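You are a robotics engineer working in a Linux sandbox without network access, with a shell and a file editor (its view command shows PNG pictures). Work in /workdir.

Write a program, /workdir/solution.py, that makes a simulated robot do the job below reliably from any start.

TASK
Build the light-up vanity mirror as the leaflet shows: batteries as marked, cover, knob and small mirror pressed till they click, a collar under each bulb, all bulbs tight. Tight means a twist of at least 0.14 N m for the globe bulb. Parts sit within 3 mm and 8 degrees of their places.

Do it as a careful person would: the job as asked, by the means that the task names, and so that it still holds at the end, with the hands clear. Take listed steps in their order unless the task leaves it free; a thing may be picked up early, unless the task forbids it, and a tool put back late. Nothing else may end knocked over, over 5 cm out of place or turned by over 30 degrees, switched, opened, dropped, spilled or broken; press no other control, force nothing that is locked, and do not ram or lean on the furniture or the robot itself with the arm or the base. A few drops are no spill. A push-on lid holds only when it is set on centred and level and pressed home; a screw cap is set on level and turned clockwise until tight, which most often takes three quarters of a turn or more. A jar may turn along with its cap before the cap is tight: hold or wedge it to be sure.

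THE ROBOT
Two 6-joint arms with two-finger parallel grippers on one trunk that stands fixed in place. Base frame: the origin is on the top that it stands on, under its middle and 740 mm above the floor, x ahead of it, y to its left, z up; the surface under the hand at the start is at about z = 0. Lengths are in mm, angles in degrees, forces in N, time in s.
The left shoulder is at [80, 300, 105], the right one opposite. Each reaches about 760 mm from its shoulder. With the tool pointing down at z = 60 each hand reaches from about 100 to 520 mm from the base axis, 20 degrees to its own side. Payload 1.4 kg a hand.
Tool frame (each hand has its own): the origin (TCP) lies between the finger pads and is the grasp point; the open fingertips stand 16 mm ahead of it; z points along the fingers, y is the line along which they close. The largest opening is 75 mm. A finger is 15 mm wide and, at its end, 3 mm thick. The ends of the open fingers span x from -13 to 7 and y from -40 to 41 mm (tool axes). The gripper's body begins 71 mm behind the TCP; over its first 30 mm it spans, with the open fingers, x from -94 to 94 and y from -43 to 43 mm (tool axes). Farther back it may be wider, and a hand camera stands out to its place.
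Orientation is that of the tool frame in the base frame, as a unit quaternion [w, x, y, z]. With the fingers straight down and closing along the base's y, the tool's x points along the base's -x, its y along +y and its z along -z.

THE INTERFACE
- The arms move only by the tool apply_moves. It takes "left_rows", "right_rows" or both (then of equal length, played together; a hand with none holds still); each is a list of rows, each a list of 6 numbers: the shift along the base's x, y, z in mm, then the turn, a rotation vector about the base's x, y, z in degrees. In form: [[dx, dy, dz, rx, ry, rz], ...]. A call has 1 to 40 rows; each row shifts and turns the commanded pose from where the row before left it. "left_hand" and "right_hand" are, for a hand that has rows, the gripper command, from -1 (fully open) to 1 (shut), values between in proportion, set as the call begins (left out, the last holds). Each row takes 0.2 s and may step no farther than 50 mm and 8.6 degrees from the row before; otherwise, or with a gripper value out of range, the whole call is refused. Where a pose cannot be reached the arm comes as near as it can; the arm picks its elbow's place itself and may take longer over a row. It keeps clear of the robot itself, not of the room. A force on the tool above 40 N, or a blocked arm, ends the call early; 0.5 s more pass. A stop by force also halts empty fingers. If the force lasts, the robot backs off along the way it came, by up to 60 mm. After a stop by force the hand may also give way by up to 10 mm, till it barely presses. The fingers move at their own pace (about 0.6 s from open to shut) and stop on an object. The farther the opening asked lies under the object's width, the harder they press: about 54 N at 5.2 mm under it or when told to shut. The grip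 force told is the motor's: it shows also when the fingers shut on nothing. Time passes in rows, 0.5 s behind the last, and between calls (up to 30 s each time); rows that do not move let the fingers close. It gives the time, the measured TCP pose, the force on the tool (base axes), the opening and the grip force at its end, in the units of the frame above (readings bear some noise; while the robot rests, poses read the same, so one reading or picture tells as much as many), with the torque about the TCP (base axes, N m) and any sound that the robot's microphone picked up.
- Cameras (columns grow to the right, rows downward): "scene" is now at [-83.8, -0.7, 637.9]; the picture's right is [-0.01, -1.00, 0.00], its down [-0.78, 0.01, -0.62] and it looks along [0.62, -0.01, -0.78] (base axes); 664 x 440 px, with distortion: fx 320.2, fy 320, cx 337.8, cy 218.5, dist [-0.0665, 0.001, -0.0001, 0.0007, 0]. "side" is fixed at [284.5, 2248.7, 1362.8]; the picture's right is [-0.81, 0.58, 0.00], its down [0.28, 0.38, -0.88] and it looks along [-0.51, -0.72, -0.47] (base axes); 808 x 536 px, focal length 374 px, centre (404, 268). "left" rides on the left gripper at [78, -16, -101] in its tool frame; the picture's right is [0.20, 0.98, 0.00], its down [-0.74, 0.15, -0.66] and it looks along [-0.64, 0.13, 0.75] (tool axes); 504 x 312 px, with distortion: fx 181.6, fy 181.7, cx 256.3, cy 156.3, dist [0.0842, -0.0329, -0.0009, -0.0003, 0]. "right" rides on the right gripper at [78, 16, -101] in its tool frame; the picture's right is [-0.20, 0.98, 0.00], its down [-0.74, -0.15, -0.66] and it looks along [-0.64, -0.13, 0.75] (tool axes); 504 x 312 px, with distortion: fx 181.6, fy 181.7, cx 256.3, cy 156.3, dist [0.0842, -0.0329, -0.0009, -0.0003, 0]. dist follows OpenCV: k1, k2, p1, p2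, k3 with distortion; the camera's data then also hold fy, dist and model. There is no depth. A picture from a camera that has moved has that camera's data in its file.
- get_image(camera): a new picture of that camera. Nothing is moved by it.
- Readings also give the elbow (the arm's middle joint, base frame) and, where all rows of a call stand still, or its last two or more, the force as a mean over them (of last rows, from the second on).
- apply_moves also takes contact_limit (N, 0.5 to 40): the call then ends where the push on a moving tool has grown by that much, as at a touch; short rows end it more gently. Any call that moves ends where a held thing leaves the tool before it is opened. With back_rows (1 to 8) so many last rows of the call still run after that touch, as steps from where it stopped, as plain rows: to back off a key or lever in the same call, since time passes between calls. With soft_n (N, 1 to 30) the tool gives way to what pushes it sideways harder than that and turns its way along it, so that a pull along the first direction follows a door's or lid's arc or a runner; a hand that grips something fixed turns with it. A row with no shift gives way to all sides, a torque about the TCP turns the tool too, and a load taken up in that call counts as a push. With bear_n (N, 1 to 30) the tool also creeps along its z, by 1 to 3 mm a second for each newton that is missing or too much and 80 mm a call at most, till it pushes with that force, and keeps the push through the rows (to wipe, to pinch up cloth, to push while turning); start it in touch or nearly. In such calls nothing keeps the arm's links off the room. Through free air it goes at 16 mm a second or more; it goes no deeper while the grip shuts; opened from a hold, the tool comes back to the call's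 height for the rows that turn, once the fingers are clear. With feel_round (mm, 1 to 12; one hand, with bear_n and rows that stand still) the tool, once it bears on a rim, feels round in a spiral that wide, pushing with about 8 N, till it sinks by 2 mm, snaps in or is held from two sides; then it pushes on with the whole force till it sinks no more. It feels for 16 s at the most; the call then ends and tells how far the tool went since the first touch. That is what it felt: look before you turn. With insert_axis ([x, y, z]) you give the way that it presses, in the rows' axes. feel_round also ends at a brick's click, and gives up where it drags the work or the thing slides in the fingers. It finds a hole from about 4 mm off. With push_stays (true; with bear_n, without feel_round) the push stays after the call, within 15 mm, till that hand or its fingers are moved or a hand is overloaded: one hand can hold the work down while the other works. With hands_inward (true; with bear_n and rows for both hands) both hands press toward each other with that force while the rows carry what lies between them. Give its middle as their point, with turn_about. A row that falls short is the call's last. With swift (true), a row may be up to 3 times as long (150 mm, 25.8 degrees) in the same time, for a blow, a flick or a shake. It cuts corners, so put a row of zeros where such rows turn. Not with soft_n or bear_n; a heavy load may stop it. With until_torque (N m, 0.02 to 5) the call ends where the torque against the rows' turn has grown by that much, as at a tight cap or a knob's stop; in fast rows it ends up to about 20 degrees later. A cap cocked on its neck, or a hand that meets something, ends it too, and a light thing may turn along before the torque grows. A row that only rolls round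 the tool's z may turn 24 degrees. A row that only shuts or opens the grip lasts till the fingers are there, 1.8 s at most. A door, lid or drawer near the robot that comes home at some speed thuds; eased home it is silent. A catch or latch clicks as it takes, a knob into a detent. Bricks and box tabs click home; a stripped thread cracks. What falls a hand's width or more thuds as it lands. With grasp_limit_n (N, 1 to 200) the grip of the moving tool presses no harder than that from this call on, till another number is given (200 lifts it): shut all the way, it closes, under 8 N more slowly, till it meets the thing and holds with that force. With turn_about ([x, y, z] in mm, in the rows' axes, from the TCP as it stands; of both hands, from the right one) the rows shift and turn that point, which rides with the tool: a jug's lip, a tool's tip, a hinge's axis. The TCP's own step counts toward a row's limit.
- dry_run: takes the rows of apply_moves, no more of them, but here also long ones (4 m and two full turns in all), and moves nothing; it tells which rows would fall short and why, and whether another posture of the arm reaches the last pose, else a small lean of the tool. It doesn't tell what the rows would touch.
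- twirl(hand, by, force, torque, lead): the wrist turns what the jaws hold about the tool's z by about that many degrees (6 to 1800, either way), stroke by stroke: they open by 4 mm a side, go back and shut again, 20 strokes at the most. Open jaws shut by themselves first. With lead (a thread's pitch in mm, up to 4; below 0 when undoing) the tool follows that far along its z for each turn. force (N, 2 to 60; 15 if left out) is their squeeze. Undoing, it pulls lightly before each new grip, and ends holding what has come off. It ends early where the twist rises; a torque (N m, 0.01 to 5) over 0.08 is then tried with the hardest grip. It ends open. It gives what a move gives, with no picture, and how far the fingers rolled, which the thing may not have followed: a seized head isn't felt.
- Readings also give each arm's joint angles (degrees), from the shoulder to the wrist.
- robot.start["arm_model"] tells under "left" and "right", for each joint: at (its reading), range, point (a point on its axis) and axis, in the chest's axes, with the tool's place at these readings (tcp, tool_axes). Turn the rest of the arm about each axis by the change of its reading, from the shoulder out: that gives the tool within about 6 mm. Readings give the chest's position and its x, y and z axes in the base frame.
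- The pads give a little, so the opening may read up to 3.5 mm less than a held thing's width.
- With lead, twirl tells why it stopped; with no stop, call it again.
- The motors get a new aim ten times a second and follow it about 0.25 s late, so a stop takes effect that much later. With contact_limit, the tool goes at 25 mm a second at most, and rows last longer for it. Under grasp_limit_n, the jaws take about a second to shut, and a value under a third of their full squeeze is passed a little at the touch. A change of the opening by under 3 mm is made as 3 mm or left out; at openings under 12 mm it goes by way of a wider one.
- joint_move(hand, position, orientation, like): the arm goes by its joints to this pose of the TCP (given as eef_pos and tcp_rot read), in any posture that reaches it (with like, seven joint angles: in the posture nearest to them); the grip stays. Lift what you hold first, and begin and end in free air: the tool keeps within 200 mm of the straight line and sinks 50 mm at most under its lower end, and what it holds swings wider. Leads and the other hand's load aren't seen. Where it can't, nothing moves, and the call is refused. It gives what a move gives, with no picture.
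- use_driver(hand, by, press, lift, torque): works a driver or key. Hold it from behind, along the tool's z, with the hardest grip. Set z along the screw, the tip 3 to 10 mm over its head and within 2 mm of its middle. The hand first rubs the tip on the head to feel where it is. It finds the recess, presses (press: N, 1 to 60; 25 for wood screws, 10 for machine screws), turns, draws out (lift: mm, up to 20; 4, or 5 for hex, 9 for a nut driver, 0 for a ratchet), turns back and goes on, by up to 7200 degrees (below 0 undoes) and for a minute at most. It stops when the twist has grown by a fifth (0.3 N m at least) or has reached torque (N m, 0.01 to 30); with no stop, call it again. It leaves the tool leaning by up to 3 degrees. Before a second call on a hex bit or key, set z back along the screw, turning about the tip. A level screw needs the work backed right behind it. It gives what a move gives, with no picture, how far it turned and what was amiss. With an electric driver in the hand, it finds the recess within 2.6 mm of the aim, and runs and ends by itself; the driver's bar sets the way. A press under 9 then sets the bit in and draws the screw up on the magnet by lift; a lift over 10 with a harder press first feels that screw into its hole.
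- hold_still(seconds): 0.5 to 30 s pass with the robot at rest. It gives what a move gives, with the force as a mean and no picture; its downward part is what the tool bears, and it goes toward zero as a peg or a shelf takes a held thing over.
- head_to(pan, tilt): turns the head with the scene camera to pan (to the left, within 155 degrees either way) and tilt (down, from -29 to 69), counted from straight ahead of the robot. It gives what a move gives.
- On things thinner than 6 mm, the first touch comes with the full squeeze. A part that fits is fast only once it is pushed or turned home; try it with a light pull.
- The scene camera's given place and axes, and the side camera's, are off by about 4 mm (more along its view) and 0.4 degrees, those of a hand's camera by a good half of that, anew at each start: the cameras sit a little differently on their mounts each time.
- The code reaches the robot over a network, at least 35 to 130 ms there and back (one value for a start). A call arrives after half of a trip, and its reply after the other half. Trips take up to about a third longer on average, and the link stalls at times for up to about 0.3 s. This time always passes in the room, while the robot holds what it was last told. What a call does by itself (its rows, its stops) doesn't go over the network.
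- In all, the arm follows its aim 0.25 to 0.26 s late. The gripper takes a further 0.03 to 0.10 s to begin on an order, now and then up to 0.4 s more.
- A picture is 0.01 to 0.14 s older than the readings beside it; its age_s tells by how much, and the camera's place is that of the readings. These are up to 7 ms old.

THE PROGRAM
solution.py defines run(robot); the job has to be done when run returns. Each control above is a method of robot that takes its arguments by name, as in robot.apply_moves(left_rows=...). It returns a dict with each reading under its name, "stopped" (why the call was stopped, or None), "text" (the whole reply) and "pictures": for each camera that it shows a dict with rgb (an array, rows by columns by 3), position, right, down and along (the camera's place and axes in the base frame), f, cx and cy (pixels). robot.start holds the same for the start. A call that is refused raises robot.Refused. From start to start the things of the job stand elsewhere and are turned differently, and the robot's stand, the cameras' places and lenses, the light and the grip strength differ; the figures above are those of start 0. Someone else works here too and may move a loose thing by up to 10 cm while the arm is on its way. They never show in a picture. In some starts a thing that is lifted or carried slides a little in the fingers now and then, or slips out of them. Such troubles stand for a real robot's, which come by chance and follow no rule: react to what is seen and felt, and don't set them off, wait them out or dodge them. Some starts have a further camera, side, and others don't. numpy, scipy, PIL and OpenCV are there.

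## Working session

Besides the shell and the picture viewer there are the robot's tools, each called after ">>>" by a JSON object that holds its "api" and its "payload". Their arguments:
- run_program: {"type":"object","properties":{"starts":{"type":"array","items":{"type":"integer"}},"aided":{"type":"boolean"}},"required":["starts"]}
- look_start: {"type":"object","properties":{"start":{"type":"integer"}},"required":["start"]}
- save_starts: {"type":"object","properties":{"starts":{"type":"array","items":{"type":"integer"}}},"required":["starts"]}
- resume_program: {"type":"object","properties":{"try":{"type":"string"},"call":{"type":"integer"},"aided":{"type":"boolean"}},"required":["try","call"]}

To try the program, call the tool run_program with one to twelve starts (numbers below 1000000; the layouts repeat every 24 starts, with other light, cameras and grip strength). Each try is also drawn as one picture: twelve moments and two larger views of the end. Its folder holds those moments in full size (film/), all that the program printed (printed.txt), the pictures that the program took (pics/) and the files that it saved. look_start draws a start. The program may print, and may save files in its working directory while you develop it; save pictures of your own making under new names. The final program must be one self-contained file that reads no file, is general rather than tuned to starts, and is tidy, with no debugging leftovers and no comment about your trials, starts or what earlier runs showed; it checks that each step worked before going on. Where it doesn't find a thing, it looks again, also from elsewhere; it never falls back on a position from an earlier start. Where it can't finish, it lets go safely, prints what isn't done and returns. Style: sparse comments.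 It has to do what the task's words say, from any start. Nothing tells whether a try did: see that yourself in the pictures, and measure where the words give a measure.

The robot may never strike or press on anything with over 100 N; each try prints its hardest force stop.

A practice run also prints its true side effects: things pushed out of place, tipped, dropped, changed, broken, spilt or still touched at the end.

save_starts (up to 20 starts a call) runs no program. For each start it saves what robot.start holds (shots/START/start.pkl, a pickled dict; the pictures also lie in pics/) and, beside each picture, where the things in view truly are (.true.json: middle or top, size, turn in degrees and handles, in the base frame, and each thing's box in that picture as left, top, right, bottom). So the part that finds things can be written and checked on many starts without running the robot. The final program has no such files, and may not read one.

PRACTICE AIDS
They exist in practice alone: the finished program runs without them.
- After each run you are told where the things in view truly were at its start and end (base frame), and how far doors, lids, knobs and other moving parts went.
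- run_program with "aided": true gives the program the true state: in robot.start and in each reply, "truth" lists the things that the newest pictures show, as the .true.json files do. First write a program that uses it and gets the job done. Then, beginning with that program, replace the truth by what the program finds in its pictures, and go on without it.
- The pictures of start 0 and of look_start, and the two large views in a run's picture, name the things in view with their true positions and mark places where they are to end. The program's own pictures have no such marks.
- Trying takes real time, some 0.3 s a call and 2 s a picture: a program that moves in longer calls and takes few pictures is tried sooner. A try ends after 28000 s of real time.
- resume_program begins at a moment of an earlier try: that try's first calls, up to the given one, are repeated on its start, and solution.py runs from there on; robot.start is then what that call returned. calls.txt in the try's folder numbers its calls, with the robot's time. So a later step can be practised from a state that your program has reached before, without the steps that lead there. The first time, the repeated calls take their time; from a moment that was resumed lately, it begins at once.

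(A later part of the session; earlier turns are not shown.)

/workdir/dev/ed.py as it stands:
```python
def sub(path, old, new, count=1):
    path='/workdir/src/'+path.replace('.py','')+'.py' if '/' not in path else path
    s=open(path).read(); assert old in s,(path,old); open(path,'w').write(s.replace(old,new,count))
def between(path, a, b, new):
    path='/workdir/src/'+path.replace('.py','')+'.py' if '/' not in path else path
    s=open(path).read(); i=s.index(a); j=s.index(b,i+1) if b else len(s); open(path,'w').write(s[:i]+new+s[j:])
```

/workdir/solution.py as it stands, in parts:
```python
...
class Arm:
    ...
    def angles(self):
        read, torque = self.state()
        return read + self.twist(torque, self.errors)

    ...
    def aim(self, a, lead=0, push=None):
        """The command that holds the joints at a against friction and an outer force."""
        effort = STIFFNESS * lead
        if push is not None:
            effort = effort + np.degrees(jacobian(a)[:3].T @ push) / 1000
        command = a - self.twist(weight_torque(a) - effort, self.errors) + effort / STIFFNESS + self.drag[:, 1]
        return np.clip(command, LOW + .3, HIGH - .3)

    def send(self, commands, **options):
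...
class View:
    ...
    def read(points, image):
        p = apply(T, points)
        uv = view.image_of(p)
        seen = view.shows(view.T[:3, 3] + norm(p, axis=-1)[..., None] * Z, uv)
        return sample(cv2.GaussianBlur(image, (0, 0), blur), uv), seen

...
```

```bash
cd /workdir && cat src/b_arm.py src/h_hands.py
```

```text
# -------------------------------------------------------------------- arms

STIFFNESS = np.radians([80, 80, 80, 10, 10, 10])
FRICTION = np.array([.26, .22, .22, .5, .4, .4])
HOME = np.array([0, -25, 5, 70, 0, 0.])
# Joint offsets, compliance, backlash, base shift, base tilt, camera shift, camera turn.
ERROR_MEAN = np.r_[[0] * 6, [.05] * 3, [.23] * 3, [.14] * 6, 0, 0, 0, 0, -.7, [0] * 6]
ERROR_SD = np.r_[[1.5] * 6, [.022] * 3, [.05] * 3, [.045] * 6, 8, 3, 2, .25, .45, [2] * 3, [.18] * 3]


def stretch(a):
    """From 0 to 1 as the elbow straightens, where the readings grow less reliable."""
    return np.maximum(0, -32 - a[..., 2]) / 44


class Trouble(Exception):
    pass


class Arm:
    """One arm. Angles and poses are true ones, corrected by the estimated errors."""

    def __init__(self, robot, name, errors):
        self.robot, self.name, self.errors = robot, name, errors
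        side = 1 if name == 'right' else -1
        self.signs = np.array([side, 1, 1, 1, -side, side])
        model, chest = robot.start['arm_model'][name], robot.start['chest position']
        self.foot = pose(np.add(model['point'][0], chest) * [1, 1, 0])
        shot = robot.start['pictures'][name]
        eye = pose(shot['position'], Rotation.from_matrix(
            np.c_[shot['right'], shot['down'], shot['along']]).as_matrix())
        self.lens = [shot[k] for k in ('f', 'fy', 'cx', 'cy', 'dist')]
        self.size, self.white = shot['rgb'].shape[:2], np.full(3, 200, np.float32)
        self.home = HOME - [25 * side, 0, 0, 0, 0, 0]
        self.held, self.fix, self.bias, self.clicked = None, np.eye(4), np.zeros(3), False
        self.drag = np.c_[FRICTION, np.zeros(6)]
        self.drag_doubt = np.tile(np.diag([.12, .25]) ** 2, (6, 1, 1))
        self.take(robot.start)
        self.command = self.read.copy()
        self.given_mount = inv(self.foot @ forward(self.read)) @ eye

    def take(self, reply):
        self.reply = reply
        get = lambda key: np.array(reply[f'{self.name}_{key}'], float)
        a = (get('joint angles')[[0, 1, 3, 4, 5, 6]] - [0, 0, 90, 0, 90, 0]) * self.signs
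        T = pose(get('eef_pos'), Rotation.from_quat(np.roll(get('tcp_rot'), -1)).as_matrix())
        J = jacobian(a)
        self.read = a + np.linalg.solve(J.T @ J + np.eye(6), J.T @ gap(T, self.foot @ forward(a)))
        self.opening = float(get('opening'))
        heard = str(reply.get('heard'))
        self.clicked = 'snap' in heard or 'click' in heard or self.clicked and 'pop' not in heard

    def twist(self, torque, errors):
        slack = np.tanh(torque / [.33, .33, .33, .11, .11, .11])
        return errors[:6] + errors[6:12] * torque + errors[12:18] * slack

    def base(self, errors=None):
        errors = self.errors if errors is None else errors
        return moved(self.foot, np.r_[errors[18:23], 0])

    def mount(self, errors=None):
        errors = self.errors if errors is None else errors
        return moved(self.given_mount, errors[23:29])

    def state(self):
        """Read angles and the torque that the joints carry."""
        return self.read, weight_torque(self.read + self.errors[:6]) - self.effort()

    def effort(self):
        """The motors' torque beyond the weight. A stretched elbow strays from its command unloaded."""
        lead = self.command - self.read - self.drag[:, 1]
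        stray = (lead[2] - np.clip(lead[2], -.5, .5)) * (self.read[2] < -30)
        return STIFFNESS * (lead - stray * np.array([0, -.49, 1, -.51, 0, 0]))

    def angles(self):
        read, torque = self.state()
        return read + self.twist(torque, self.errors)

    def tool(self, a=None):
        return self.base() @ forward(self.angles() if a is None else a)

    def camera(self, state, errors):
        a = state[0] + self.twist(state[1], errors)
        return self.base(errors) @ forward(a) @ self.mount(errors)

    def solve(self, T):
        return inverse(inv(self.base()) @ T)

    def margin(self, a):
        read = a - self.errors[:6]
        return np.nan_to_num(np.minimum(read - LOW, HIGH - read).min(-1), nan=-99)

    def aim(self, a, lead=0, push=None):
        """The command that holds the joints at a against friction and an outer force."""
        effort = STIFFNESS * lead
        if push is not None:
            effort = effort + np.degrees(jacobian(a)[:3].T @ push) / 1000
        command = a - self.twist(weight_torque(a) - effort, self.errors) + effort / STIFFNESS + self.drag[:, 1]
        return np.clip(command, LOW + .3, HIGH - .3)

    def send(self, commands, **options):
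        rows = []
        for command in commands:
            row = gap(forward(command), forward(self.command))
            parts = int(max(norm(row[:3]) / 49.5, norm(row[3:]) / 8.5)) + 1
            rows += [(row / parts).tolist()] * parts
            self.command = command
        for i in range(0, len(rows), 40):
            self.take(self.robot.apply_moves(**{f'{self.name}_rows': rows[i:i + 40]}, **options))
            if self.reply['stopped'] or any('out of reach' in key for key in self.reply):
                self.command = self.read.copy()
                if self.reply['stopped'] or abs(np.array(rows)).max() > 1e-3:
                    raise Trouble(f'the {self.name} arm was stopped: {self.reply["stopped"] or "out of reach"}')
                self.resync()

    def resync(self):
        """Set the commanded pose anew; rows only shift it, and a stop of either arm alters it."""
        T = self.foot @ forward(self.command)
        with contextlib.suppress(self.robot.Refused):
            self.take(self.robot.joint_move(
                hand=self.name, position=T[:3, 3].tolist(), like=list(self.reply[f'{self.name}_joint angles']),
                orientation=np.roll(Rotation.from_matrix(T[:3, :3]).as_quat(), 1).tolist()))

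    def friction(self, a):
        return self.drag[:, 0] + .05 * abs(weight_torque(a))

    def learn(self, motion):
        """Update each moving joint's friction and sag from how far it trails in free air."""
        surprise = self.effort() / STIFFNESS - np.sign(motion[-1]) * self.friction(self.read)
        self.drag[:, 1] *= .97
        steady = (abs(motion[-1]) > .06) & (abs(motion[-3:].sum(0)) > .7)
        for j in np.flatnonzero(steady & (abs(surprise) < .9) & (self.read[2] > -35)):
            h, P = np.array([np.sign(motion[-1, j]), 1]), self.drag_doubt[j] + np.diag([.01, .03]) ** 2
            gain = P @ h / (h @ P @ h + .14 ** 2)
            self.drag[j] += gain * surprise[j]
            self.drag_doubt[j] = P - np.outer(gain, h @ P)

    def glide(self, route, step=32, spin=7, push=None, rest=0, **options):
        """Pass through joint angles, slowing at the end and leading the friction."""
        route = np.vstack([self.angles(), route])
        T = forward(route)
        sizes = [max(norm(g[:3]) / step, norm(g[3:]) / spin, abs(d).max() / spin)
                 for g, d in zip(map(gap, T[1:], T), np.diff(route, axis=0))]
        marks = np.r_[0, np.cumsum(np.maximum(sizes, 1e-6))]
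        total = marks[-1]
        count = int(np.ceil(total + (2 if total > 2 else 0)))
        while True:
            speed = np.minimum(np.minimum(np.arange(count) + .8, np.arange(count, 0, -1) - .5), 2.2)
            at = np.cumsum(speed) / speed.sum() * total
            path = np.array([np.interp(at, marks, column) for column in route.T]).T
            motion = np.diff(np.vstack([route[0], path]), axis=0)
            leads = self.friction(path[-1]) * np.clip(motion / .03, -1, 1)
            commands = [self.aim(a, lead, push) for a, lead in zip(path, leads)]
            T = forward([self.command] + commands)
            if all(norm(g[:3]) < 49 and norm(g[3:]) < 8.5 for g in map(gap, T[1:], T)):
                self.send(commands + commands[-1:] * rest, **options)
                return motion
            count += 1 + count // 8

    def straight(self, T, start=None):
        start = self.tool() if start is None else start
        g = gap(T, start)
        count = int(max(norm(g[:3]) / 12, norm(g[3:]) / 5)) + 1
        return self.solve(np.array([moved(start, g * k / count) for k in range(1, count + 1)]))


# ------------------------------------------------------- taking and setting down

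class Handler(Planner):
    def grip(self, arm, opening, force=200):
        arm.send([arm.command], grasp_limit_n=force, **{f'{arm.name}_hand': 1 - min(75, opening) / 37.5})

    def go(self, arm, T, step=14, **options):
        path = arm.straight(T)
        if arm.margin(path).min() < -3:
            raise Trouble('out of reach')
        return arm.glide(path, step, rest=1, **options)

    def above(self, arm, T, height, lift=away, ease=0):
        """Joint angles as near to this height over T as the arm reaches; ease trades height for a bent arm."""
        heights = np.linspace(height, 10, 16)
        a = arm.solve(np.array([lift(T, h) for h in heights]))
        margin = arm.margin(a)
        if margin.max() < 1:
            raise Trouble('out of reach')
        merit = heights + ease * (np.minimum(margin, 9) - 60 * np.maximum(.3, stretch(a)))
        return a[np.where(margin > 1, merit, -np.inf).argmax()]

    def rise(self, arm, height, lift=away, step=10):
        a, T = arm.angles(), arm.tool()
        if stretch(a) < .5 and any(arm.margin(arm.solve(lift(T, h))) > 1 for h in (10, height)):
            arm.learn(self.go(arm, arm.tool(self.above(arm, T, height, lift)), step))
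        else:
            # At the end of its reach the arm can still swing up about the shoulder.
            arm.glide([a + height / jacobian(a)[2, 1] * np.eye(6)[1]], step, rest=1)

    def holds(self, arm):
        return abs(arm.opening - arm.held.grasp.width) < 2.5 + .05 * arm.held.grasp.width

    def weigh(self, arm, view, clear=True):
        """Fit where the held part sits in the hand; it may have slid down or turned between the pads."""
        part, near = arm.held, copy.copy(view)
        if not self.holds(arm):
            raise Trouble(f'the {part.name} slipped out')
        near.T, down = arm.mount(), -arm.tool()[2, :3] * [1, 0, 1]
        ray = unit(part.guess[:3, 3] - near.T[:3, 3])
        spread = np.diag([1, 1.3, 1, 2, part.wobble, 2]) ** 2
        spread[:3, :3] += 1.5 ** 2 * np.outer(ray, ray) + 3 ** 2 * np.outer(down, down)
        fits = [fit_part(part, part.T, [near], part.guess, spread, (4, 3, 2, 2))]
        if clear:
            shifts = np.array([k * down + x * X for k in range(-3, 13) for x in (-2, 0, 2)])
            spins = np.outer([0, 3, -3, 6, -6, 10, -10, 15, -15, 21, -21, 28, -28, 36, -36], Y)
            fits += [fit_part(part, T, [near], pose(part.guess[:3, 3], T[:3, :3]), spread, (3, 2, 2))
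                     for T in promising(part, part.guess, near, shifts, spins)]

        def merit(fit):
            step = gap(fit[0], part.guess)
            return fit[1] - .02 * np.sqrt(step @ np.linalg.solve(spread, step))
        part.T, share = max(fits, key=merit)
        if clear and part.stem and share < .52:
            fits = [fit_part(part, T, [near], T, (1, 1, 1, 4, 4, 4), (4, 3, 2)) for T in swivels(part.T, near)]
            fits = [fit for fit in fits if fit[1] > max(.48, share + .08)] or [(part.T, share)]
            part.T = max(fits, key=lambda fit: fit[1] - .001 * angle(fit[0][:3, 2], part.guess[:3, 2]))[0]
        if clear:
            part.guess = part.T

    def spot(self, part, view):
        """Make sure that the part lies about where it was thought to, and follow it."""
        before, score, others = part.T, part.score, [p for p in self.parts if p is not part and not p.holder]
        view.block(p.spheres(None) for p in others if p.score > .5 and not p.overlaps(part))
        if view.shows(part.outline(before, view.T[:3, 3])[0]).mean() < .4:
            return
        if view.vagueness() > .3:
            self.suspects.append(before[:3, 3])
        self.examine(part, [view], (5, 3, 2))
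        rivals = self.detect(before[:3, 3] + spots((-25, 0, 25), (-25, 0, 25), 0), [view], [type(part)])
        for T in neck_poses(part.T[:3, 3], [view], self.ground()) if part.stem else ():
            rivals.append(Bulb(T))
            self.examine(rivals[-1], [view], (5, 3, 2))
        for rival in rivals:
            if rival.score > part.score + .06 and not any(map(rival.overlaps, others)):
                part.T, part.score = rival.T, rival.score
        if part.score < min(.45, .17 + .1 * part.failures):
            # A part that was missed here and then found again only lies in the hand's shadow.
            if any(norm(p - before[:3, 3]) < 15 for p in self.missed):
                part.T, part.score = before, score
                return
            self.missed.append(before[:3, 3])
            self.mislay(part, before)
            raise Trouble(f'the {part.name} is gone')
        twins = part.T @ part.twins
        part.T = twins[np.einsum('kij,ij->k', twins[:, :3, :3], before[:3, :3]).argmax()]
        change = gap(part.T, before)
        if norm(change[:3]) > 16 + 20 * view.vagueness() or norm(change[3:]) > 18:
            raise Trouble(f'the {part.name} lies otherwise')

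    def mislay(self, part, T):
        self.parts.remove(part)
        self.suspects.append(T[:3, 3])

    def pinch(self, arm, part, grasp):
        """Shut on the part, and not on the rails that it may lie between."""
        T = part.T @ grasp.T
        for attempt in range(7):
            self.go(arm, T, 7)
            short = gap(arm.tool(), T)[2]
            if 3 < short < 12 and stretch(arm.read) > 0:
                # Far out, the shoulder's friction alone can hold the hand up.
                self.go(arm, raised(T, -short), 4)
                short = gap(arm.tool(), T)[2]
            if short > 4:
                self.snags.append(T)
                self.go(arm, away(T, short + 5), 6)
                if attempt > 2 or short > 25:
                    break
                T = raised(part.T @ grasp.T, 1.5 + 1.5 * attempt) @ pose(self.random.uniform(-2.5, 2.5) * Y)
                continue
            self.grip(arm, 0, 8)
            extra = arm.opening - grasp.width
            if -.06 * grasp.width < extra < 2.5:
                return self.grip(arm, 0, part.grip)
            self.grip(arm, grasp.spread)
            if not isinstance(part, Battery):
                break
            T = raised(T, 2 if extra > 0 else -2.5)
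            self.go(arm, away(T, 8), 6)
        self.suspects.append(part.T[:3, 3])
        raise Trouble(f'no hold on the {part.name}')

    def pick(self, arm, part, grasp):
        self.park(self.other(arm))
        arm.resync()
        self.travel(arm, self.above(arm, part.T @ grasp.T, 85, ease=3))
        self.grip(arm, grasp.spread)
        self.spot(part, self.look(arm))
        arm.learn(self.go(arm, arm.tool(self.above(arm, part.T @ grasp.T, 28))))
        self.spot(part, self.look(arm))
        self.pinch(arm, part, grasp)
        part.grasp = grasp
        part.origin, part.T = (part.T, arm.tool()), inv(arm.tool()) @ part.T
        part.T[1, 3] = 0
        part.guess, part.holder, arm.held = part.T, arm, part
        self.rise(arm, 35, raised)
        self.weigh(arm, self.look(arm))

    def let_go(self, arm):
        part = arm.held
        arm.send([arm.aim(arm.angles())] * 2)
        self.grip(arm, arm.opening + 3.5)
        self.grip(arm, arm.opening + 6)
        part.T, part.holder, arm.held = arm.tool() @ part.T, None, None

    def lay(self, arm, goal):
        part = arm.held
        tool = goal @ inv(part.T)
        self.travel(arm, self.above(arm, tool, 25, raised))
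        part.origin = goal, tool
        self.weigh(arm, self.look(arm))
        if norm(gap(tool @ part.T, goal)[3:]) > 30:
            raise Trouble(f'the {part.name} has turned in the fingers')
        self.go(arm, raised(goal, -.5) @ inv(part.T), 5)
        self.let_go(arm)
        part.T = goal
        self.rise(arm, 45, step=8)

    def put_back(self, arm):
        part, (place, tool) = arm.held, arm.held.origin
        lowest = lambda T: (carried(T, part.balls) @ [0, 0, 1, -1]).min()
        tool = raised(tool, lowest(place) - lowest(tool @ part.T) + .5)
        nearer = pose(np.outer(range(0, 41, 4), unit((arm.foot - tool)[:3, 3] * [1, 1, 0]))) @ tool
        tool = nearer[np.all([arm.margin(arm.solve(raised(nearer, h))) > 1 for h in (0, 10)], 0).argmax()]
        self.travel(arm, self.above(arm, tool, 35, raised))
        self.go(arm, tool, 5)
        self.let_go(arm)
        self.suspects.append(place[:3, 3])
        self.rise(arm, 45, step=8)

    def drag(self, part):
        """Draw a part that can't be grasped to a handier spot, with the shut fingertips on top of it."""
        arm = self.nearest(part.T)
        if self.face(arm, part.T[:3, 3], (150, 350)):
            self.spot(part, self.look(arm))
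        arm, T, shift = self.drag_plan(part)
        self.park(self.other(arm))
        self.suspects += [part.T[:3, 3], part.T[:3, 3] + shift]
        self.grip(arm, 0, 20)
        arm.resync()
        self.travel(arm, self.above(arm, T, 30))
        self.go(arm, raised(T, -1), 6)
        for end in (T, pose(shift) @ T):
            self.go(arm, raised(end, -1), 7, push=-3.5 * Z)
        self.rise(arm, 45)
        self.grip(arm, 60)

    def sight(self, arm, clear=True):
        """Look at the frame and the held part, and note how far off the arm's own idea is."""
        view = self.look(arm)
        if view.local is None and clear and view.quality[1] > 40:
            self.doubt(4, 1.5)
            if not self.register(view, 5):
                self.register(view, 14)
        if view.local is not None or clear:
            arm.fix = view.T @ inv(arm.tool() @ arm.mount())
        if arm.held:
            self.weigh(arm, view, clear)
        return view

    def reframe(self):
        """Look at the whole frame from one side after another, until its place is beyond doubt."""
        near, seen = self.nearest(self.frame()), False
        for arm in (near, near, self.other(near)) * 2:
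            if self.face(arm, self.frame()[:3, 3] + 30 * Z + self.random.normal(0, 20, 3), (300, 420), 50):
                view = self.look(arm)
                if not view.sure or view.quality[0] < .6 * view.quality[1]:
                    self.doubt(8, 2)
                    if not self.register(view):
                        self.find_frame(view)
                if view.sure:
                    return
                seen = seen or view.local is not None
        if not seen:
            raise Trouble('the mirror frame is not to be seen')

    def hover(self, arm, T, height, lift=away):
        """Go above a tool pose in the frame's axes; look from farther off if the frame can't be made out there."""
        for attempt in range(2):
            if attempt:
                self.reframe()
                self.park(self.other(arm))
            self.travel(arm, self.above(arm, self.frame() @ T, height, lift))
            view = self.sight(arm)
            if view.local is not None or view.quality[1] <= 40:
                return

    def seen(self, arm):
        """The held part's pose in the frame's axes."""
        return inv(self.frame()) @ arm.fix @ arm.tool() @ arm.held.T

    def tool_for(self, arm, wanted):
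        return inv(arm.fix) @ self.frame() @ wanted @ inv(arm.held.T)

    def peck(self, arm, aim):
        """Hover over the aim, then come down by the shoulder alone so that no other joint slips."""
        miss = np.zeros(3)
        for _ in range(6):
            a = arm.solve(self.tool_for(arm, pose(-.3 * miss - arm.bias) @ aim))
            if arm.margin(a) < -1:
                raise Trouble('out of reach')
            way = self.frame()[:3, :3].T @ jacobian(a)[:3, 1]
            swing = np.eye(6)[1] / -way[2]
            arm.glide([a - 4.5 * swing], 3, rest=1)
            miss = gap(self.seen(arm), aim)[:3]
            miss, height = miss - way * miss[2] / way[2], miss[2]
            arm.bias = np.clip(arm.bias + .2 * miss, -5, 5)
            if norm(miss) < .9:
                break
        arm.glide([arm.angles() + (height + 7.5) * swing], 2.5, rest=1)

    def depth(self, arm):
        """Look how far the held part's highest end is above its lodging."""
        self.sight(arm, False)
        part, T = arm.held, self.seen(arm)
        return T[2, 3] + part.span * abs(T[2, 0]) - part.lodge

    def sink(self, arm, goal, offset, bias):
        """Follow the part down past the rim; tells whether it is lodged."""
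        part = arm.held
        for attempt in range(3):
            self.go(arm, self.tool_for(arm, pose(offset + (part.lodge - part.seat - 2) * Z) @ goal), 3, push=-2 * Z)
            height, T = self.depth(arm) - max(0, bias), self.seen(arm)
            offset, drop = gap(T, goal)[:3] * [1, 1, 0], part.rim - part.lodge
            if not part.stem or norm(offset) > 8 or height > drop - 1.5:
                return height < drop / 2 and norm(offset) < 8
            if height < 2.2 + .4 * attempt and norm(offset) < 4.5:
                return True
            # The thread's tip is in the socket's mouth, so the globe's offset tells how the bulb leans.
            tip = np.degrees(np.cross(T[:3, 2], unit(offset + part.stem * Z)))
            part.T = part.guess = part.T @ inv(T) @ moved(T, np.r_[0, 0, 0, tip])
            offset = 0 * offset
        return False

    def insert(self, arm, goal):
        """Lower the held part into its seat, trying wherever it most likely is until it passes the rim."""
        part, arm.bias = arm.held, np.zeros(3)
        top = raised(goal, part.rim - part.seat)
        self.hover(arm, top @ inv(part.T), 22, raised)
        arm.learn(self.go(arm, self.tool_for(arm, raised(top, 9)), 6))
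        eye = inv(self.frame()) @ self.sight(arm, False).T
        ray, ahead = unit((self.seen(arm) - eye)[:3, 3]), np.cross((self.seen(arm) @ inv(part.T))[:3, 1], Z)
        doubt = 1.7 ** 2 * np.outer(ray, ray) + (part.stem / 22) ** 2 * np.outer(ahead, ahead) + .7 ** 2 * np.eye(3)
        mean, grid = np.zeros(3), spots(*[np.arange(-7, 7.1, .5)] * 2, 0)
        fits = lambda offsets: np.exp(-norm((offsets @ goal[:3, :3])[..., :2] / part.slack, axis=-1) ** 4)
        near, untried, levels, blocked = fits(grid[:, None] - grid), np.ones(len(grid)), [], 0
        for attempt in range(20):
            d = (grid - mean)[:, :2]
            aim = grid[(near @ (untried * (1 + (d @ np.linalg.inv(doubt[:2, :2]) * d).sum(1) / 4) ** -3)).argmax()]
            self.peck(arm, pose(aim + mean[2] * Z) @ top)
            landed = gap(self.seen(arm), top)[:3]
            blocked += landed[2] > 7 or norm((landed - aim)[:2]) > 9
            if blocked > 2:
                self.suspects.append((self.frame() @ goal)[:3, 3])
                raise Trouble(f'something is in the way of the {part.name}')
            if landed[2] < np.percentile(levels or [-.5], 70) - 1.5:
                if self.sink(arm, goal, landed * [1, 1, 0], mean[2]):
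                    break
                slope = self.seen(arm)[:3, 0]
                if isinstance(part, Cover) and abs(slope[2]) > .025:
                    untried[(grid - landed * [1, 1, 0]) @ slope * np.sign(slope[2]) < 1.5] *= .3
                self.go(arm, self.tool_for(arm, pose(landed * [1, 1, 0] + 5 * Z) @ top), 4)
            else:
                if not levels:
                    gain = doubt[2] / (doubt[2, 2] + .6 ** 2)
                    mean, doubt = gain * np.clip(landed[2], -1.5, 4), doubt - np.outer(gain, doubt[2])
                levels.append(landed[2])
            untried *= (1 - .7 * fits(grid - landed)) * (1 - .3 * fits(grid - aim))
            if attempt % 5 == 4:
                self.go(arm, self.tool_for(arm, raised(top, 12)), 6)
                arm.resync()
                self.sight(arm)
        else:
            raise Trouble(f'the {part.name} does not go in')
        if self.lean(part, self.seen(arm)) > 9 + part.stem / 8:
            raise Trouble(f'the {part.name} has turned in the fingers')

    def lean(self, part, T):
        return abs(90 - angle(T[:3, 0], Z)) if isinstance(part, Battery) else angle(T[:3, 2], Z)

    def press(self, arm):
        """Push down harder and harder until it clicks."""
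        force = 6
        while force < 32 and not arm.clicked:
            force += 4.5
            arm.send([arm.aim(arm.angles(), 0, -f * Z) for f in (force - 2, force, force)])
        arm.send([arm.aim(arm.angles(), 0, -f * Z) for f in (force / 2, 0)])

    def tap(self, arm, part):
        """Press a part with the shut fingertips; tells whether it clicked."""
        spin, tilt = combinations(range(0, 360, 15), (0, 12, -12, 24, -24))
        T = (self.frame() @ pose((*part.place[:2, 3], part.lodge + part.half))
             @ turn(Z, spin) @ turn(Y, tilt) @ DOWN @ pose((-2, 0, -16)))
        cost = self.rate(arm, part, T, 0, 20) + .05 * norm(np.nan_to_num(arm.solve(T)) - arm.angles(), axis=1)
        arm.clicked = False
        if np.isfinite(cost.min()):
            T = T[cost.argmin()]
            self.grip(arm, 0, 20)
            arm.resync()
            self.travel(arm, self.above(arm, T, 14, raised))
            self.go(arm, raised(T, -2), 4)
            self.press(arm)
            self.rise(arm, 45, raised)
            self.grip(arm, 60)
        return arm.clicked

    def stroke(self, arm, T):
        """Sweep through the poses; gives the twist that the wrist holds at the end."""
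        a = arm.solve(inv(arm.fix) @ T)
        if arm.margin(a).min() < -3:
            raise Trouble('out of reach')
        arm.glide(a, rest=1)
        return arm.reply[f'{arm.name}_wrist_torque'][2]

    def screw(self, part):
        """Turn the bulb in until the pinching pads slip at a twist well over the one asked."""
        (merit, G), arm = max(((self.sweep_plan(arm, part), arm) for arm in self.arms), key=lambda o: o[0][0])
        if G is None:
            raise Trouble('no room to turn the bulb')
        poses = lambda count=len(G): self.frame() @ part.sitting() @ G[(len(G) - count) // 2:][:count]
        self.park(self.other(arm))
        arm.resync()
        self.grip(arm, 54)
        self.hover(arm, part.sitting() @ G[0], 50)
        # The arm's error changes with its posture, so it is measured anew on the way down.
        for height in (25, 0):
            self.go(arm, inv(arm.fix) @ raised(poses()[0], height), 8)
            arm.fix = np.eye(4)
            self.sight(arm, False)
        idle, force, firm = np.clip(self.stroke(arm, poses()), 0, .08), 19, 0
        while firm < 2 and part.turned < 1.6 * THREAD:
            count = min(len(G), max(8, (THREAD - part.turned) // 5 + 1))
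            self.sight(arm, False)
            back = norm((inv(arm.fix) @ poses() - arm.tool())[:, :3, :3], axis=(1, 2)).argmin()
            self.stroke(arm, poses()[(len(G) - count) // 2:back + 1][::-1])
            self.grip(arm, 0, force)
            if abs(arm.opening - part.width) > 4:
                raise Trouble('no hold on the bulb')
            part.turned += 5 * (count - 1)
            twist = self.stroke(arm, poses(count)) - idle
            firm = firm + 1 if twist > 1.3 * TIGHT and part.turned > THREAD else 0
            if not firm and part.turned > 1.15 * THREAD:
                force = min(30, 1.1 * force)
            self.grip(arm, 52)
        self.rise(arm, 50, step=8)
        return firm == 2
```

```bash
cd /workdir && cat src/i_job.py src/g_plan.py
```

```text
# ----------------------------------------------------------------- the job

class Seat:
    def __init__(self, kind, xy, yaw=0):
        self.kind, self.T = kind, pose((*xy, kind.seat)) @ turn(Z, yaw)
        self.part = self.arm = None

    def done(self):
        return self.part is not None and self.part.fast


class Assembly(Handler):
    def prepare(self):
        views = self.calibrate()
        self.scan(self.cells(), views)
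        plus = [('red', sign, spots((-1.5, 0, 1.5), sign * np.array([17, 18.5, 20]), 31)) for sign in (1, -1)]
        ends = colour_scores(plus, self.frame() @ pose([(*xy, 0) for xy in BAYS]), views)
        self.seats = ([Seat(Battery, xy, 90 if end > 0 else -90) for xy, end in zip(BAYS, ends)]
                      + [Seat(Cover, HOLDER, 90), Seat(Knob, SHAFT), Seat(Mirror, PEG)]
                      + [Seat(kind, xy) for kind in (Collar, Bulb) for xy in SOCKETS])

    def choose(self, seat):
        """The next carry for this seat, and whether it ends there."""
        parts, goal = [p for p in self.loose() if isinstance(p, seat.kind)], self.frame() @ seat.T
        if not parts:
            self.search_all()
            raise Trouble(f'no {seat.kind.name} was in sight')
        for part in parts:
            part.T = self.grounded(part)
        price = lambda plan: plan.cost + 12 * plan.part.failures + 150 * max(0, .5 - plan.part.score)
        direct = min((self.direct_plan(p, p.T, goal) for p in parts), key=price)
        parts.sort(key=lambda p: norm((p.T - goal)[:3, 3]) + 200 * p.failures - 500 * p.score)
        if direct.cost > 36 or direct.part.failures > 1:
            for part in parts:
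                relay = self.relay_plan(part, goal)
                if price(relay) + 4 < price(direct):
                    return relay, False
        if direct.grasp is None:
            for part in parts:
                part.failures += 1
            if parts[0].failures > (2 if parts[0].stem else 1):
                self.drag(parts[0])
            raise Trouble(f'no {seat.kind.name} could be taken')
        return direct, True

    def search_all(self):
        """Look the mat over again, and the table round it every second time."""
        self.searches, self.surveyed = self.searches + 1, False
        self.scan(self.cells(True, 0 if self.searches % 2 else 225))

    def confirm(self, arm, part):
        """Look whether the part is in its seat, from other sides too before denying it."""
        for attempt in range(3):
            if not attempt or self.face(arm, part.T[:3, 3] + self.random.normal(0, 10, 3), (150, 260), 45):
                view = self.sight(arm, False)
                T, share = fit_part(type(part)(part.T), part.T, [view], part.T, (2, 2, 1.5, 4, 4, 4), (4, 2, 2))
                miss, ray = gap(T, part.T)[:3], unit(T[:3, 3] - view.T[:3, 3])
                if share > .33 and norm(miss - .6 * ray * (ray @ miss)) < 3 and self.lean(part, T) < 8:
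                    return True
        return False

    def fit(self, plan, seat):
        arm, part = plan.arm, plan.part
        before = self.frame()
        self.pick(arm, part, plan.grasp)
        goal, arm.clicked = inv(before) @ self.adapted(plan, before @ seat.T @ part.alike()), False
        for _ in range(3):
            self.insert(arm, goal)
            if part.clicks and norm(part.T[:3, 3]) < 30:
                self.press(arm)
            if arm.clicked or not part.clicks or self.depth(arm) < (part.rim - part.lodge) / 2 + 1:
                break
            self.rise(arm, 25, raised)
        else:
            raise Trouble(f'the {part.name} does not stay in')
        self.let_go(arm)
        seat.part, seat.arm, part.place, part.fast, part.turned = part, arm, goal, arm.clicked, 0
        part.T = self.frame() @ part.sitting()
        self.doubt(.4, .15)
        self.rise(arm, 45, step=8)

    def secure(self, seat):
        """Press or turn the part home, unless it has clicked; what stays loose is taken up anew."""
        arm, part = seat.arm, seat.part
        there = part.fast or self.confirm(arm, part)
        if there and not part.fast:
            if isinstance(part, Bulb):
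                part.fast = self.screw(part)
            else:
                part.fast = not part.clicks or self.tap(arm, part) or self.tap(arm, part)
        if part.fast:
            return
        part.failures += 1
        if part.turned > THREAD and there:
            part.turned = THREAD
        elif not part.turned or part.failures > 3:
            seat.part, part.place = None, None
            self.suspects += [] if there else [part.T[:3, 3]]
        raise Trouble(f'the {part.name} is not home')

    def free_hands(self):
        """Lift the hands, and put back what they hold."""
        for arm in self.arms:
            part = arm.held
            if part and not self.holds(arm):
                arm.held = None
                self.mislay(part, arm.tool())
            elif not part and arm.tool()[2, 3] < 140:
                self.grip(arm, arm.opening + 12)
            if arm.tool()[2, 3] < 140:
                with contextlib.suppress(Trouble):
                    self.rise(arm, 45, raised)
            arm.resync()
            if arm.held:
                self.put_back(arm)

    def recover(self):
        self.free_hands()
        self.reframe()
        if self.suspects:
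            cells = self.cells(True)
            near = norm(cells[:, None, :2] - np.array(self.suspects)[:, :2], axis=2).min(1) < 150
            if near.any():
                self.scan(cells[near])
            self.suspects = []

    def fill(self, seat):
        shaken, troubles, self.searches = False, 0, 0
        for _ in range(32):
            plan = None
            try:
                if shaken:
                    self.recover()
                    if troubles % 5 == 0 and not seat.part:
                        self.search_all()
                shaken = False
                if seat.part:
                    return self.secure(seat)
                plan, final = self.choose(seat)
                if final:
                    self.fit(plan, seat)
                else:
                    self.pick(plan.arm, plan.part, plan.grasp)
                    self.lay(plan.arm, self.adapted(plan, plan.goal @ plan.part.twins[::3]))
            except self.mishaps as trouble:
                print(f'trying again: {trouble}')
                shaken, troubles = True, troubles + 1
                if plan:
                    plan.part.failures += 1
        raise Trouble(f'the {seat.kind.name} could not be fitted')

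    def persist(self, step):
        for attempt in range(4):
            try:
                if attempt:
                    self.free_hands()
                return step()
            except self.mishaps as trouble:
                print(f'trying again: {trouble}')
        raise Trouble('the robot is stuck')

    def finish(self):
        self.free_hands()
        for arm in self.arms:
            self.park(arm)


def run(robot):
    job = Assembly(robot)
    try:
        job.persist(job.unfold)
        job.persist(job.prepare)
        for seat in job.seats:
            job.fill(seat)
        print('the mirror is built')
    except Trouble as trouble:
        missing = ', '.join(seat.kind.name for seat in job.seats if not seat.done())
        print(f'{trouble}; not fitted: {missing or "any part"}')
    with contextlib.suppress(Trouble):
        job.persist(job.finish)


# ---------------------------------------------------------- choosing a grasp

Plan = collections.namedtuple('Plan', 'cost arm part grasp goal')


def away(T, height):
    """Tool poses raised within the plane between the fingers."""
    y = T[..., :3, 1]
    return pose(height * unit(Z - y[..., 2:] * y)) @ T


class Planner(Bench):
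    def rate(self, arm, part, T, opening, rise):
        """The cost of putting the tool at each pose from above; infinite where it can't."""
        cost = np.full(len(T), np.inf)
        a, above = arm.solve(T), arm.solve(away(T, rise))
        margin = np.minimum(arm.margin(a), arm.margin(above))
        ok = (margin > 2.5) & (T[:, 2, 2] < -.45)
        if not ok.any():
            return cost
        other = self.other(arm)
        solids = self.solids(None, [part]) + self.arm_solids(other, other.home)
        near = [s for s in solids if s.distance(T[ok][:, :3, 3]).min() < 330]
        floors, things = [s for s in near if s.floor], [s for s in near if not s.floor]
        hand = hand_balls(arm, opening)
        low, high = body_balls(arm, a[ok], hand), body_balls(arm, above[ok], hand)
        fingers = np.arange(2 * len(FINGER)) + low.shape[1] - len(hand)
        room = np.minimum(clearance(low, things, table=False), clearance(high, things, table=False))
        body = np.minimum(clearance(np.delete(low, fingers, 1), floors + things), inner_room(a[ok], hand))
        tips = clearance(low[:, fingers], floors)
        penalty = (40 * np.exp(-room / 2.5) + 40 * np.exp(-body / 5) + 30 * np.exp(-margin[ok] / 5)
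                   + .008 * angle(T[ok][:, :3, 2], -Z) ** 2 + .02 * abs(a[ok][:, 5])
                   + 12 * stretch(a[ok]) + 250 * np.maximum(0, stretch(a[ok]) - .2) ** 2)
        aside = np.min([clearance(low[:, fingers] + [*d, 0], floors) for d in 3.5 * circle(4)], 0)
        bulk = low[:, -len(hand):][:, hand[:, 2] < -20]
        penalty += 18 * (aside < 0) - np.minimum(0, clearance(bulk, clutter(self.board), table=False))
        for snag in self.snags:
            skew = 90 - abs(90 - angle(T[ok][:, :3, 1], snag[:3, 1]))
            penalty += 45 * np.exp(-(norm((T[ok] - snag)[:, :3, 3], axis=1) / 18) ** 2 - (skew / 20) ** 2)
        cost[ok] = np.where((room > 1 - 2.5 * min(2, part.failures)) & (body > 3) & (tips > .5), penalty, np.inf)
        return cost

    def outlook(self, arm, T):
        """A cost for seeing little of the frame from these tool poses."""
        p = apply(inv(T @ arm.mount()) @ self.frame(), PROBES[::3])
        x, y = p[..., 0] / p[..., 2], p[..., 1] / p[..., 2]
        seen = (p[..., 2] > 30) & (abs(x) < 1.25) & (abs(y) < .8) & ((y < -.2) | (abs(x) > .55))
        return 25 * np.exp(-seen.sum(-1) / 12)

    def carry_plan(self, arm, part, start, goals, later=None):
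        """The cheapest grasp to take the part at start and set it at one of the goals.

        later is what each goal will cost afterwards; without it the goals are on the frame.
        """
        options, families = [], part.grasps(later is None)
        if later is not None and (part.failures or norm((start - arm.foot)[:2, 3]) > 580):
            families += part.far_grasps()
        for family in families:
            cost = family.cost + self.rate(arm, part, start @ family.T, family.spread, 30)
            cost += self.random.uniform(0, 8 * part.failures, len(cost))
            options += [family._replace(T=G, cost=c) for G, c in zip(family.T, cost) if c < np.inf]
        best, known = Plan(np.inf, arm, part, None, None), {}
        for grasp in sorted(options, key=lambda grasp: grasp.cost):
            if grasp.cost + (0 if later is None else later.min()) >= best.cost:
                break
            T = goals @ grasp.T
            keys = [t.tobytes() for t in (T + 1e-7).round(2) + 0]
            if any(key not in known for key in keys):
                cost = self.rate(arm, part, T, grasp.width + 8, 22)
                known.update(zip(keys, cost + (self.outlook(arm, T) if later is None else later)))
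            cost = grasp.cost + np.array([known[key] for key in keys])
            if cost.min() < best.cost:
                best = Plan(cost.min(), arm, part, grasp, goals[cost.argmin()])
        return best

    def adapted(self, plan, goals):
        """The goal to head for, now that it is known how the part sits in the hand."""
        arm, part = plan.arm, plan.part
        goals = np.concatenate([plan.goal[None], goals])
        T = goals @ inv(part.T)
        cost = self.rate(arm, part, raised(T, 3), arm.opening + 8, 20) + self.outlook(arm, T)
        if arm.margin(arm.solve(raised(T[0], np.array([0, 22])))).min() > 1:
            cost[0] = min(cost[0] - 10, 99 if norm(gap(part.T, inv(plan.grasp.T))[3:]) < 9 else np.inf)
        if np.isinf(cost.min()):
            raise Trouble(f'the {part.name} sits badly in the fingers')
        return goals[cost.argmin()]

    def direct_plan(self, part, start, goal):
        arms = [arm for arm in self.arms if max(norm((T - arm.foot)[:2, 3]) for T in (start, goal)) < 720]
        plans = [self.carry_plan(arm, part, start, goal @ part.alike()) for arm in arms]
        return min(plans + [Plan(np.inf, None, part, None, None)], key=lambda plan: plan.cost)

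    def free_spots(self, part, arms):
        """Poses in which the part can lie for a while, handy for these arms."""
        points = apply(self.board, spots(range(-280, 181, 20), range(-420, 421, 20), 0))
        points[:, 2] = self.floor(points)
        things = [s for s in self.solids(None, [part]) if not s.floor] + frame_solids(self.frame())[:1]
        room = clearance(np.c_[points + 25 * Z, 0 * points[:, 0] + 35][:, None], things, False)
        merit = 2 * room - sum(abs(norm(points - arm.foot[:3, 3], axis=1) - 290) for arm in arms)
        poses = []
        for i in peaks(np.where((room > 8) & (points[:, 0] > 90), merit + 1e3, 0), points, 45, 30, 0):
            T = pose(points[i]) @ part.rests()
            balls = carried(T, part.balls)
            level = (self.floor(balls[:, None, :, :3] + 22 * circle(4)[:, None]) == points[i, 2]).all((1, 2))
            poses.append(T[level & (clearance(balls, things, False) > 16)])
        return np.concatenate([T for T in poses if len(T)][:5] + [np.zeros((0, 4, 4))])

    def relay_plan(self, part, goal):
        """The cheapest way to lay the part down where it is easier to take to the goal."""
        arm, alike = self.nearest(part.T), part.alike()
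        rests = self.free_spots(part, (arm, self.nearest(goal)))
        later = np.array([self.direct_plan(part, T, goal).cost for T in rests])
        keep = np.argsort(later)[:14]
        if not np.isfinite(later).any():
            return Plan(np.inf, arm, part, None, None)
        return self.carry_plan(arm, part, part.T, (rests[keep, None] @ alike).reshape(-1, 4, 4),
                               np.repeat(later[keep], len(alike)))

    def drag_plan(self, part):
        """An arm, a pose of its shut fingertips on the part, and a shift to a handier spot."""
        arm = self.nearest(part.T)
        balls, foot = part.spheres(None), arm.foot[:3, 3]
        points = [part.T[:3, 3] + 4 * Z] if isinstance(part, Collar) else []
        points += sorted(balls[:, :3] + balls[:, 3:] * Z, key=lambda p: norm(p - foot) - 9 * p[2])[:3]
        things = [s for s in self.solids(None, [part]) if not s.floor] + frame_solids(self.frame())[:1]
        shifts = np.vstack([length * circle(18) for length in (55, 110)])
        room = np.array([clearance(carried(pose(k * shifts), balls), things, False) for k in (.2, .4, .6, .8, 1)])
        toll = (.3 * abs(norm(part.T[:3, 3] + shifts - foot, axis=1) - 330) - 3 * np.minimum(room.min(0), 3)
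                - np.minimum(room[-1], 25) + self.random.uniform(0, 2 * part.failures, len(shifts)))
        spin, pitch, roll = combinations(range(-24, 25, 8), range(0, 63, 4), range(-105, 106, 15))
        for point in points:
            T = (pose(point) @ turn(Z, heading(point - foot) + spin) @ turn(Y, -pitch) @ DOWN @ turn(Z, roll)
                 @ pose((-2, 0, -16)))
            first = self.rate(arm, part, T, 0, 12)
            T, first = T[first < np.inf], first[first < np.inf]
            for shift in shifts[np.argsort(toll)[:6]] if len(T) else ():
                cost = first + sum(self.rate(arm, part, pose(k * shift) @ T, 0, 12) for k in (.5, 1))
                if cost.min() < np.inf:
                    return arm, T[cost.argmin()], shift
        raise Trouble(f'the {part.name} is out of reach')

    def sweep_plan(self, arm, part):
        """The best clockwise sweep of the tool round a standing bulb, in the bulb's axes."""
        best = (-np.inf, None)
        for tilt in (0, 9, -9, 17, -17, 25, -25, 33, -33):
            G = turn(Z, np.arange(360, -180, -5)) @ turn(Y, tilt) @ DOWN @ pose((0, 0, -4))
            T = self.frame() @ part.place @ G
            cost = np.maximum(*(self.rate(arm, part, raised(T, h), 54, 20) for h in (0, part.lodge - part.seat)))
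            good = (cost - .008 * tilt ** 2 < 15)[1:] & (abs(np.diff(arm.solve(T), axis=0)).max(1) < 11)
            for start in np.flatnonzero(good[:72]):
                count = np.r_[good[start:start + 32], False].argmin()
                merit = count - cost[start + 1:start + count + 1].mean()
                if count > 5 and merit > best[0]:
                    best = (merit, G[start + 1:start + count + 1])
        return best
```

```bash
cd /workdir && python - <<'E'
exec(open('/workdir/dev/ed.py').read())
sub('h_hands','''        force = 6
        while force < 32 and not arm.clicked:
            force += 4.5
            arm.send([arm.aim(arm.angles(), 0, -f * Z) for f in (force - 2, force, force)])
''','''        force = 6
        with contextlib.suppress(Trouble):
            while force < 32 and not arm.clicked:
                force += 4.5
                arm.send([arm.aim(arm.angles(), 0, -f * Z) for f in (force - 2, force, force)])
''')
E
cat src/[a-z]_*.py > solution.py && python -c "import ast;ast.parse(open('solution.py').read())" && awk 'length>120' solution.py | wc -l && wc -l solution.py && grep -n "#" solution.py | head -60; python -m pyflakes solution.py 2>/dev/null | head; cp solution.py dev/solution_048.py; rm -rf dev/src_048; cp -r src dev/src_048; diff dev/solution_040.py solution.py
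```

```text
0
2154 solution.py
14:# ---------------------------------------------------------------- geometry
76:# -------------------------------------------------------------- kinematics
139:# -------------------------------------------------------------------- arms
144:# Joint offsets, compliance, backlash, base shift, base tilt, camera shift, camera turn.
305:# ------------------------------------------------------- shapes and clearance
417:# ------------------------------------------------- the kit, in the frame's axes
455:# ---------------------------------------------------------------- pictures
600:# --------------------------------------------------- the frame as a landmark
679:# ------------------------------------------------------------------- parts
860:# ------------------------------------------------------------ finding parts
995:# ------------------------------------- the bench: what is where, and getting about
1428:# ---------------------------------------------------------- choosing a grasp
1585:# ------------------------------------------------------- taking and setting down
1612:            # At the end of its reach the arm can still swing up about the shoulder.
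1662:            # A part that was missed here and then found again only lies in the hand's shadow.
1686:                # Far out, the shoulder's friction alone can hold the hand up.
1854:            # The thread's tip is in the socket's mouth, so the globe's offset tells how the bulb leans.
1951:        # The arm's error changes with its posture, so it is measured anew on the way down.
1975:# ----------------------------------------------------------------- the job
761a762,764
>     def far_grasps(self):
>         return []
> 
837a841,848
>     def far_grasps(self):
>         """Far off only a few slants reach, but the globe can be pinched from any side that spares the neck."""
>         spin, pitch, roll = combinations(range(0, 360, 10), range(29, 60, 3), range(-120, 121, 15))
>         G = pose(R=self.T[:3, :3].T) @ turn(Z, spin) @ turn(Y, -pitch) @ DOWN @ turn(Z, roll) @ pose((-1.6, 0, -10.5))
>         finger = FINGER + [0, 20, 0, 0]
>         spare = clearance(carried(G, np.vstack([finger, finger * [1, -1, 1, 1]])), self.shape[1:], False)
>         return [Grasp(G[spare > -2], 16 - 3 * np.minimum(spare[spare > -2], 2), 40, 51)]
> 
1448c1459,1460
<                    + .008 * angle(T[ok][:, :3, 2], -Z) ** 2 + .02 * abs(a[ok][:, 5]) + 12 * stretch(a[ok]))
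---
>                    + .008 * angle(T[ok][:, :3, 2], -Z) ** 2 + .02 * abs(a[ok][:, 5])
>                    + 12 * stretch(a[ok]) + 250 * np.maximum(0, stretch(a[ok]) - .2) ** 2)
1470,1471c1482,1485
<         options = []
<         for family in part.grasps(later is None):
---
>         options, families = [], part.grasps(later is None)
>         if later is not None and (part.failures or norm((start - arm.foot)[:2, 3]) > 580):
>             families += part.far_grasps()
>         for family in families:
1584c1598
<         """Joint angles as near to this height over T as the arm reaches; ease trades height for margin."""
---
>         """Joint angles as near to this height over T as the arm reaches; ease trades height for a bent arm."""
1590c1604,1605
<         return a[np.where(margin > 1, heights + ease * np.minimum(margin, 9), 0).argmax()]
---
>         merit = heights + ease * (np.minimum(margin, 9) - 60 * np.maximum(.3, stretch(a)))
>         return a[np.where(margin > 1, merit, -np.inf).argmax()]
1593c1608,1613
<         arm.learn(self.go(arm, arm.tool(self.above(arm, arm.tool(), height, lift)), step))
---
>         a, T = arm.angles(), arm.tool()
>         if stretch(a) < .5 and any(arm.margin(arm.solve(lift(T, h))) > 1 for h in (10, height)):
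>             arm.learn(self.go(arm, arm.tool(self.above(arm, T, height, lift)), step))
>         else:
>             # At the end of its reach the arm can still swing up about the shoulder.
>             arm.glide([a + height / jacobian(a)[2, 1] * np.eye(6)[1]], step, rest=1)
1630a1651,1652
>         if view.vagueness() > .3:
>             self.suspects.append(before[:3, 3])
1662a1685,1688
>             if 3 < short < 12 and stretch(arm.read) > 0:
>                 # Far out, the shoulder's friction alone can hold the hand up.
>                 self.go(arm, raised(T, -short), 4)
>                 short = gap(arm.tool(), T)[2]
1720a1747,1749
>         tool = raised(tool, lowest(place) - lowest(tool @ part.T) + .5)
>         nearer = pose(np.outer(range(0, 41, 4), unit((arm.foot - tool)[:3, 3] * [1, 1, 0]))) @ tool
>         tool = nearer[np.all([arm.margin(arm.solve(raised(nearer, h))) > 1 for h in (0, 10)], 0).argmax()]
1722c1751
<         self.go(arm, raised(tool, lowest(place) - lowest(tool @ part.T) + .5), 5)
---
>         self.go(arm, tool, 5)
1880,1882c1909,1912
<         while force < 32 and not arm.clicked:
<             force += 4.5
<             arm.send([arm.aim(arm.angles(), 0, -f * Z) for f in (force - 2, force, force)])
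---
>         with contextlib.suppress(Trouble):
>             while force < 32 and not arm.clicked:
>                 force += 4.5
>                 arm.send([arm.aim(arm.angles(), 0, -f * Z) for f in (force - 2, force, force)])
1921c1951,1955
<         self.go(arm, inv(arm.fix) @ poses()[0], 8)
---
>         # The arm's error changes with its posture, so it is measured anew on the way down.
>         for height in (25, 0):
>             self.go(arm, inv(arm.fix) @ raised(poses()[0], height), 8)
>             arm.fix = np.eye(4)
>             self.sight(arm, False)
1925,1926c1959
<             if count > 8:
<                 self.sight(arm, False)
---
>             self.sight(arm, False)
1982c2015
<             if parts[0].failures > 1:
---
>             if parts[0].failures > (2 if parts[0].stem else 1):
```

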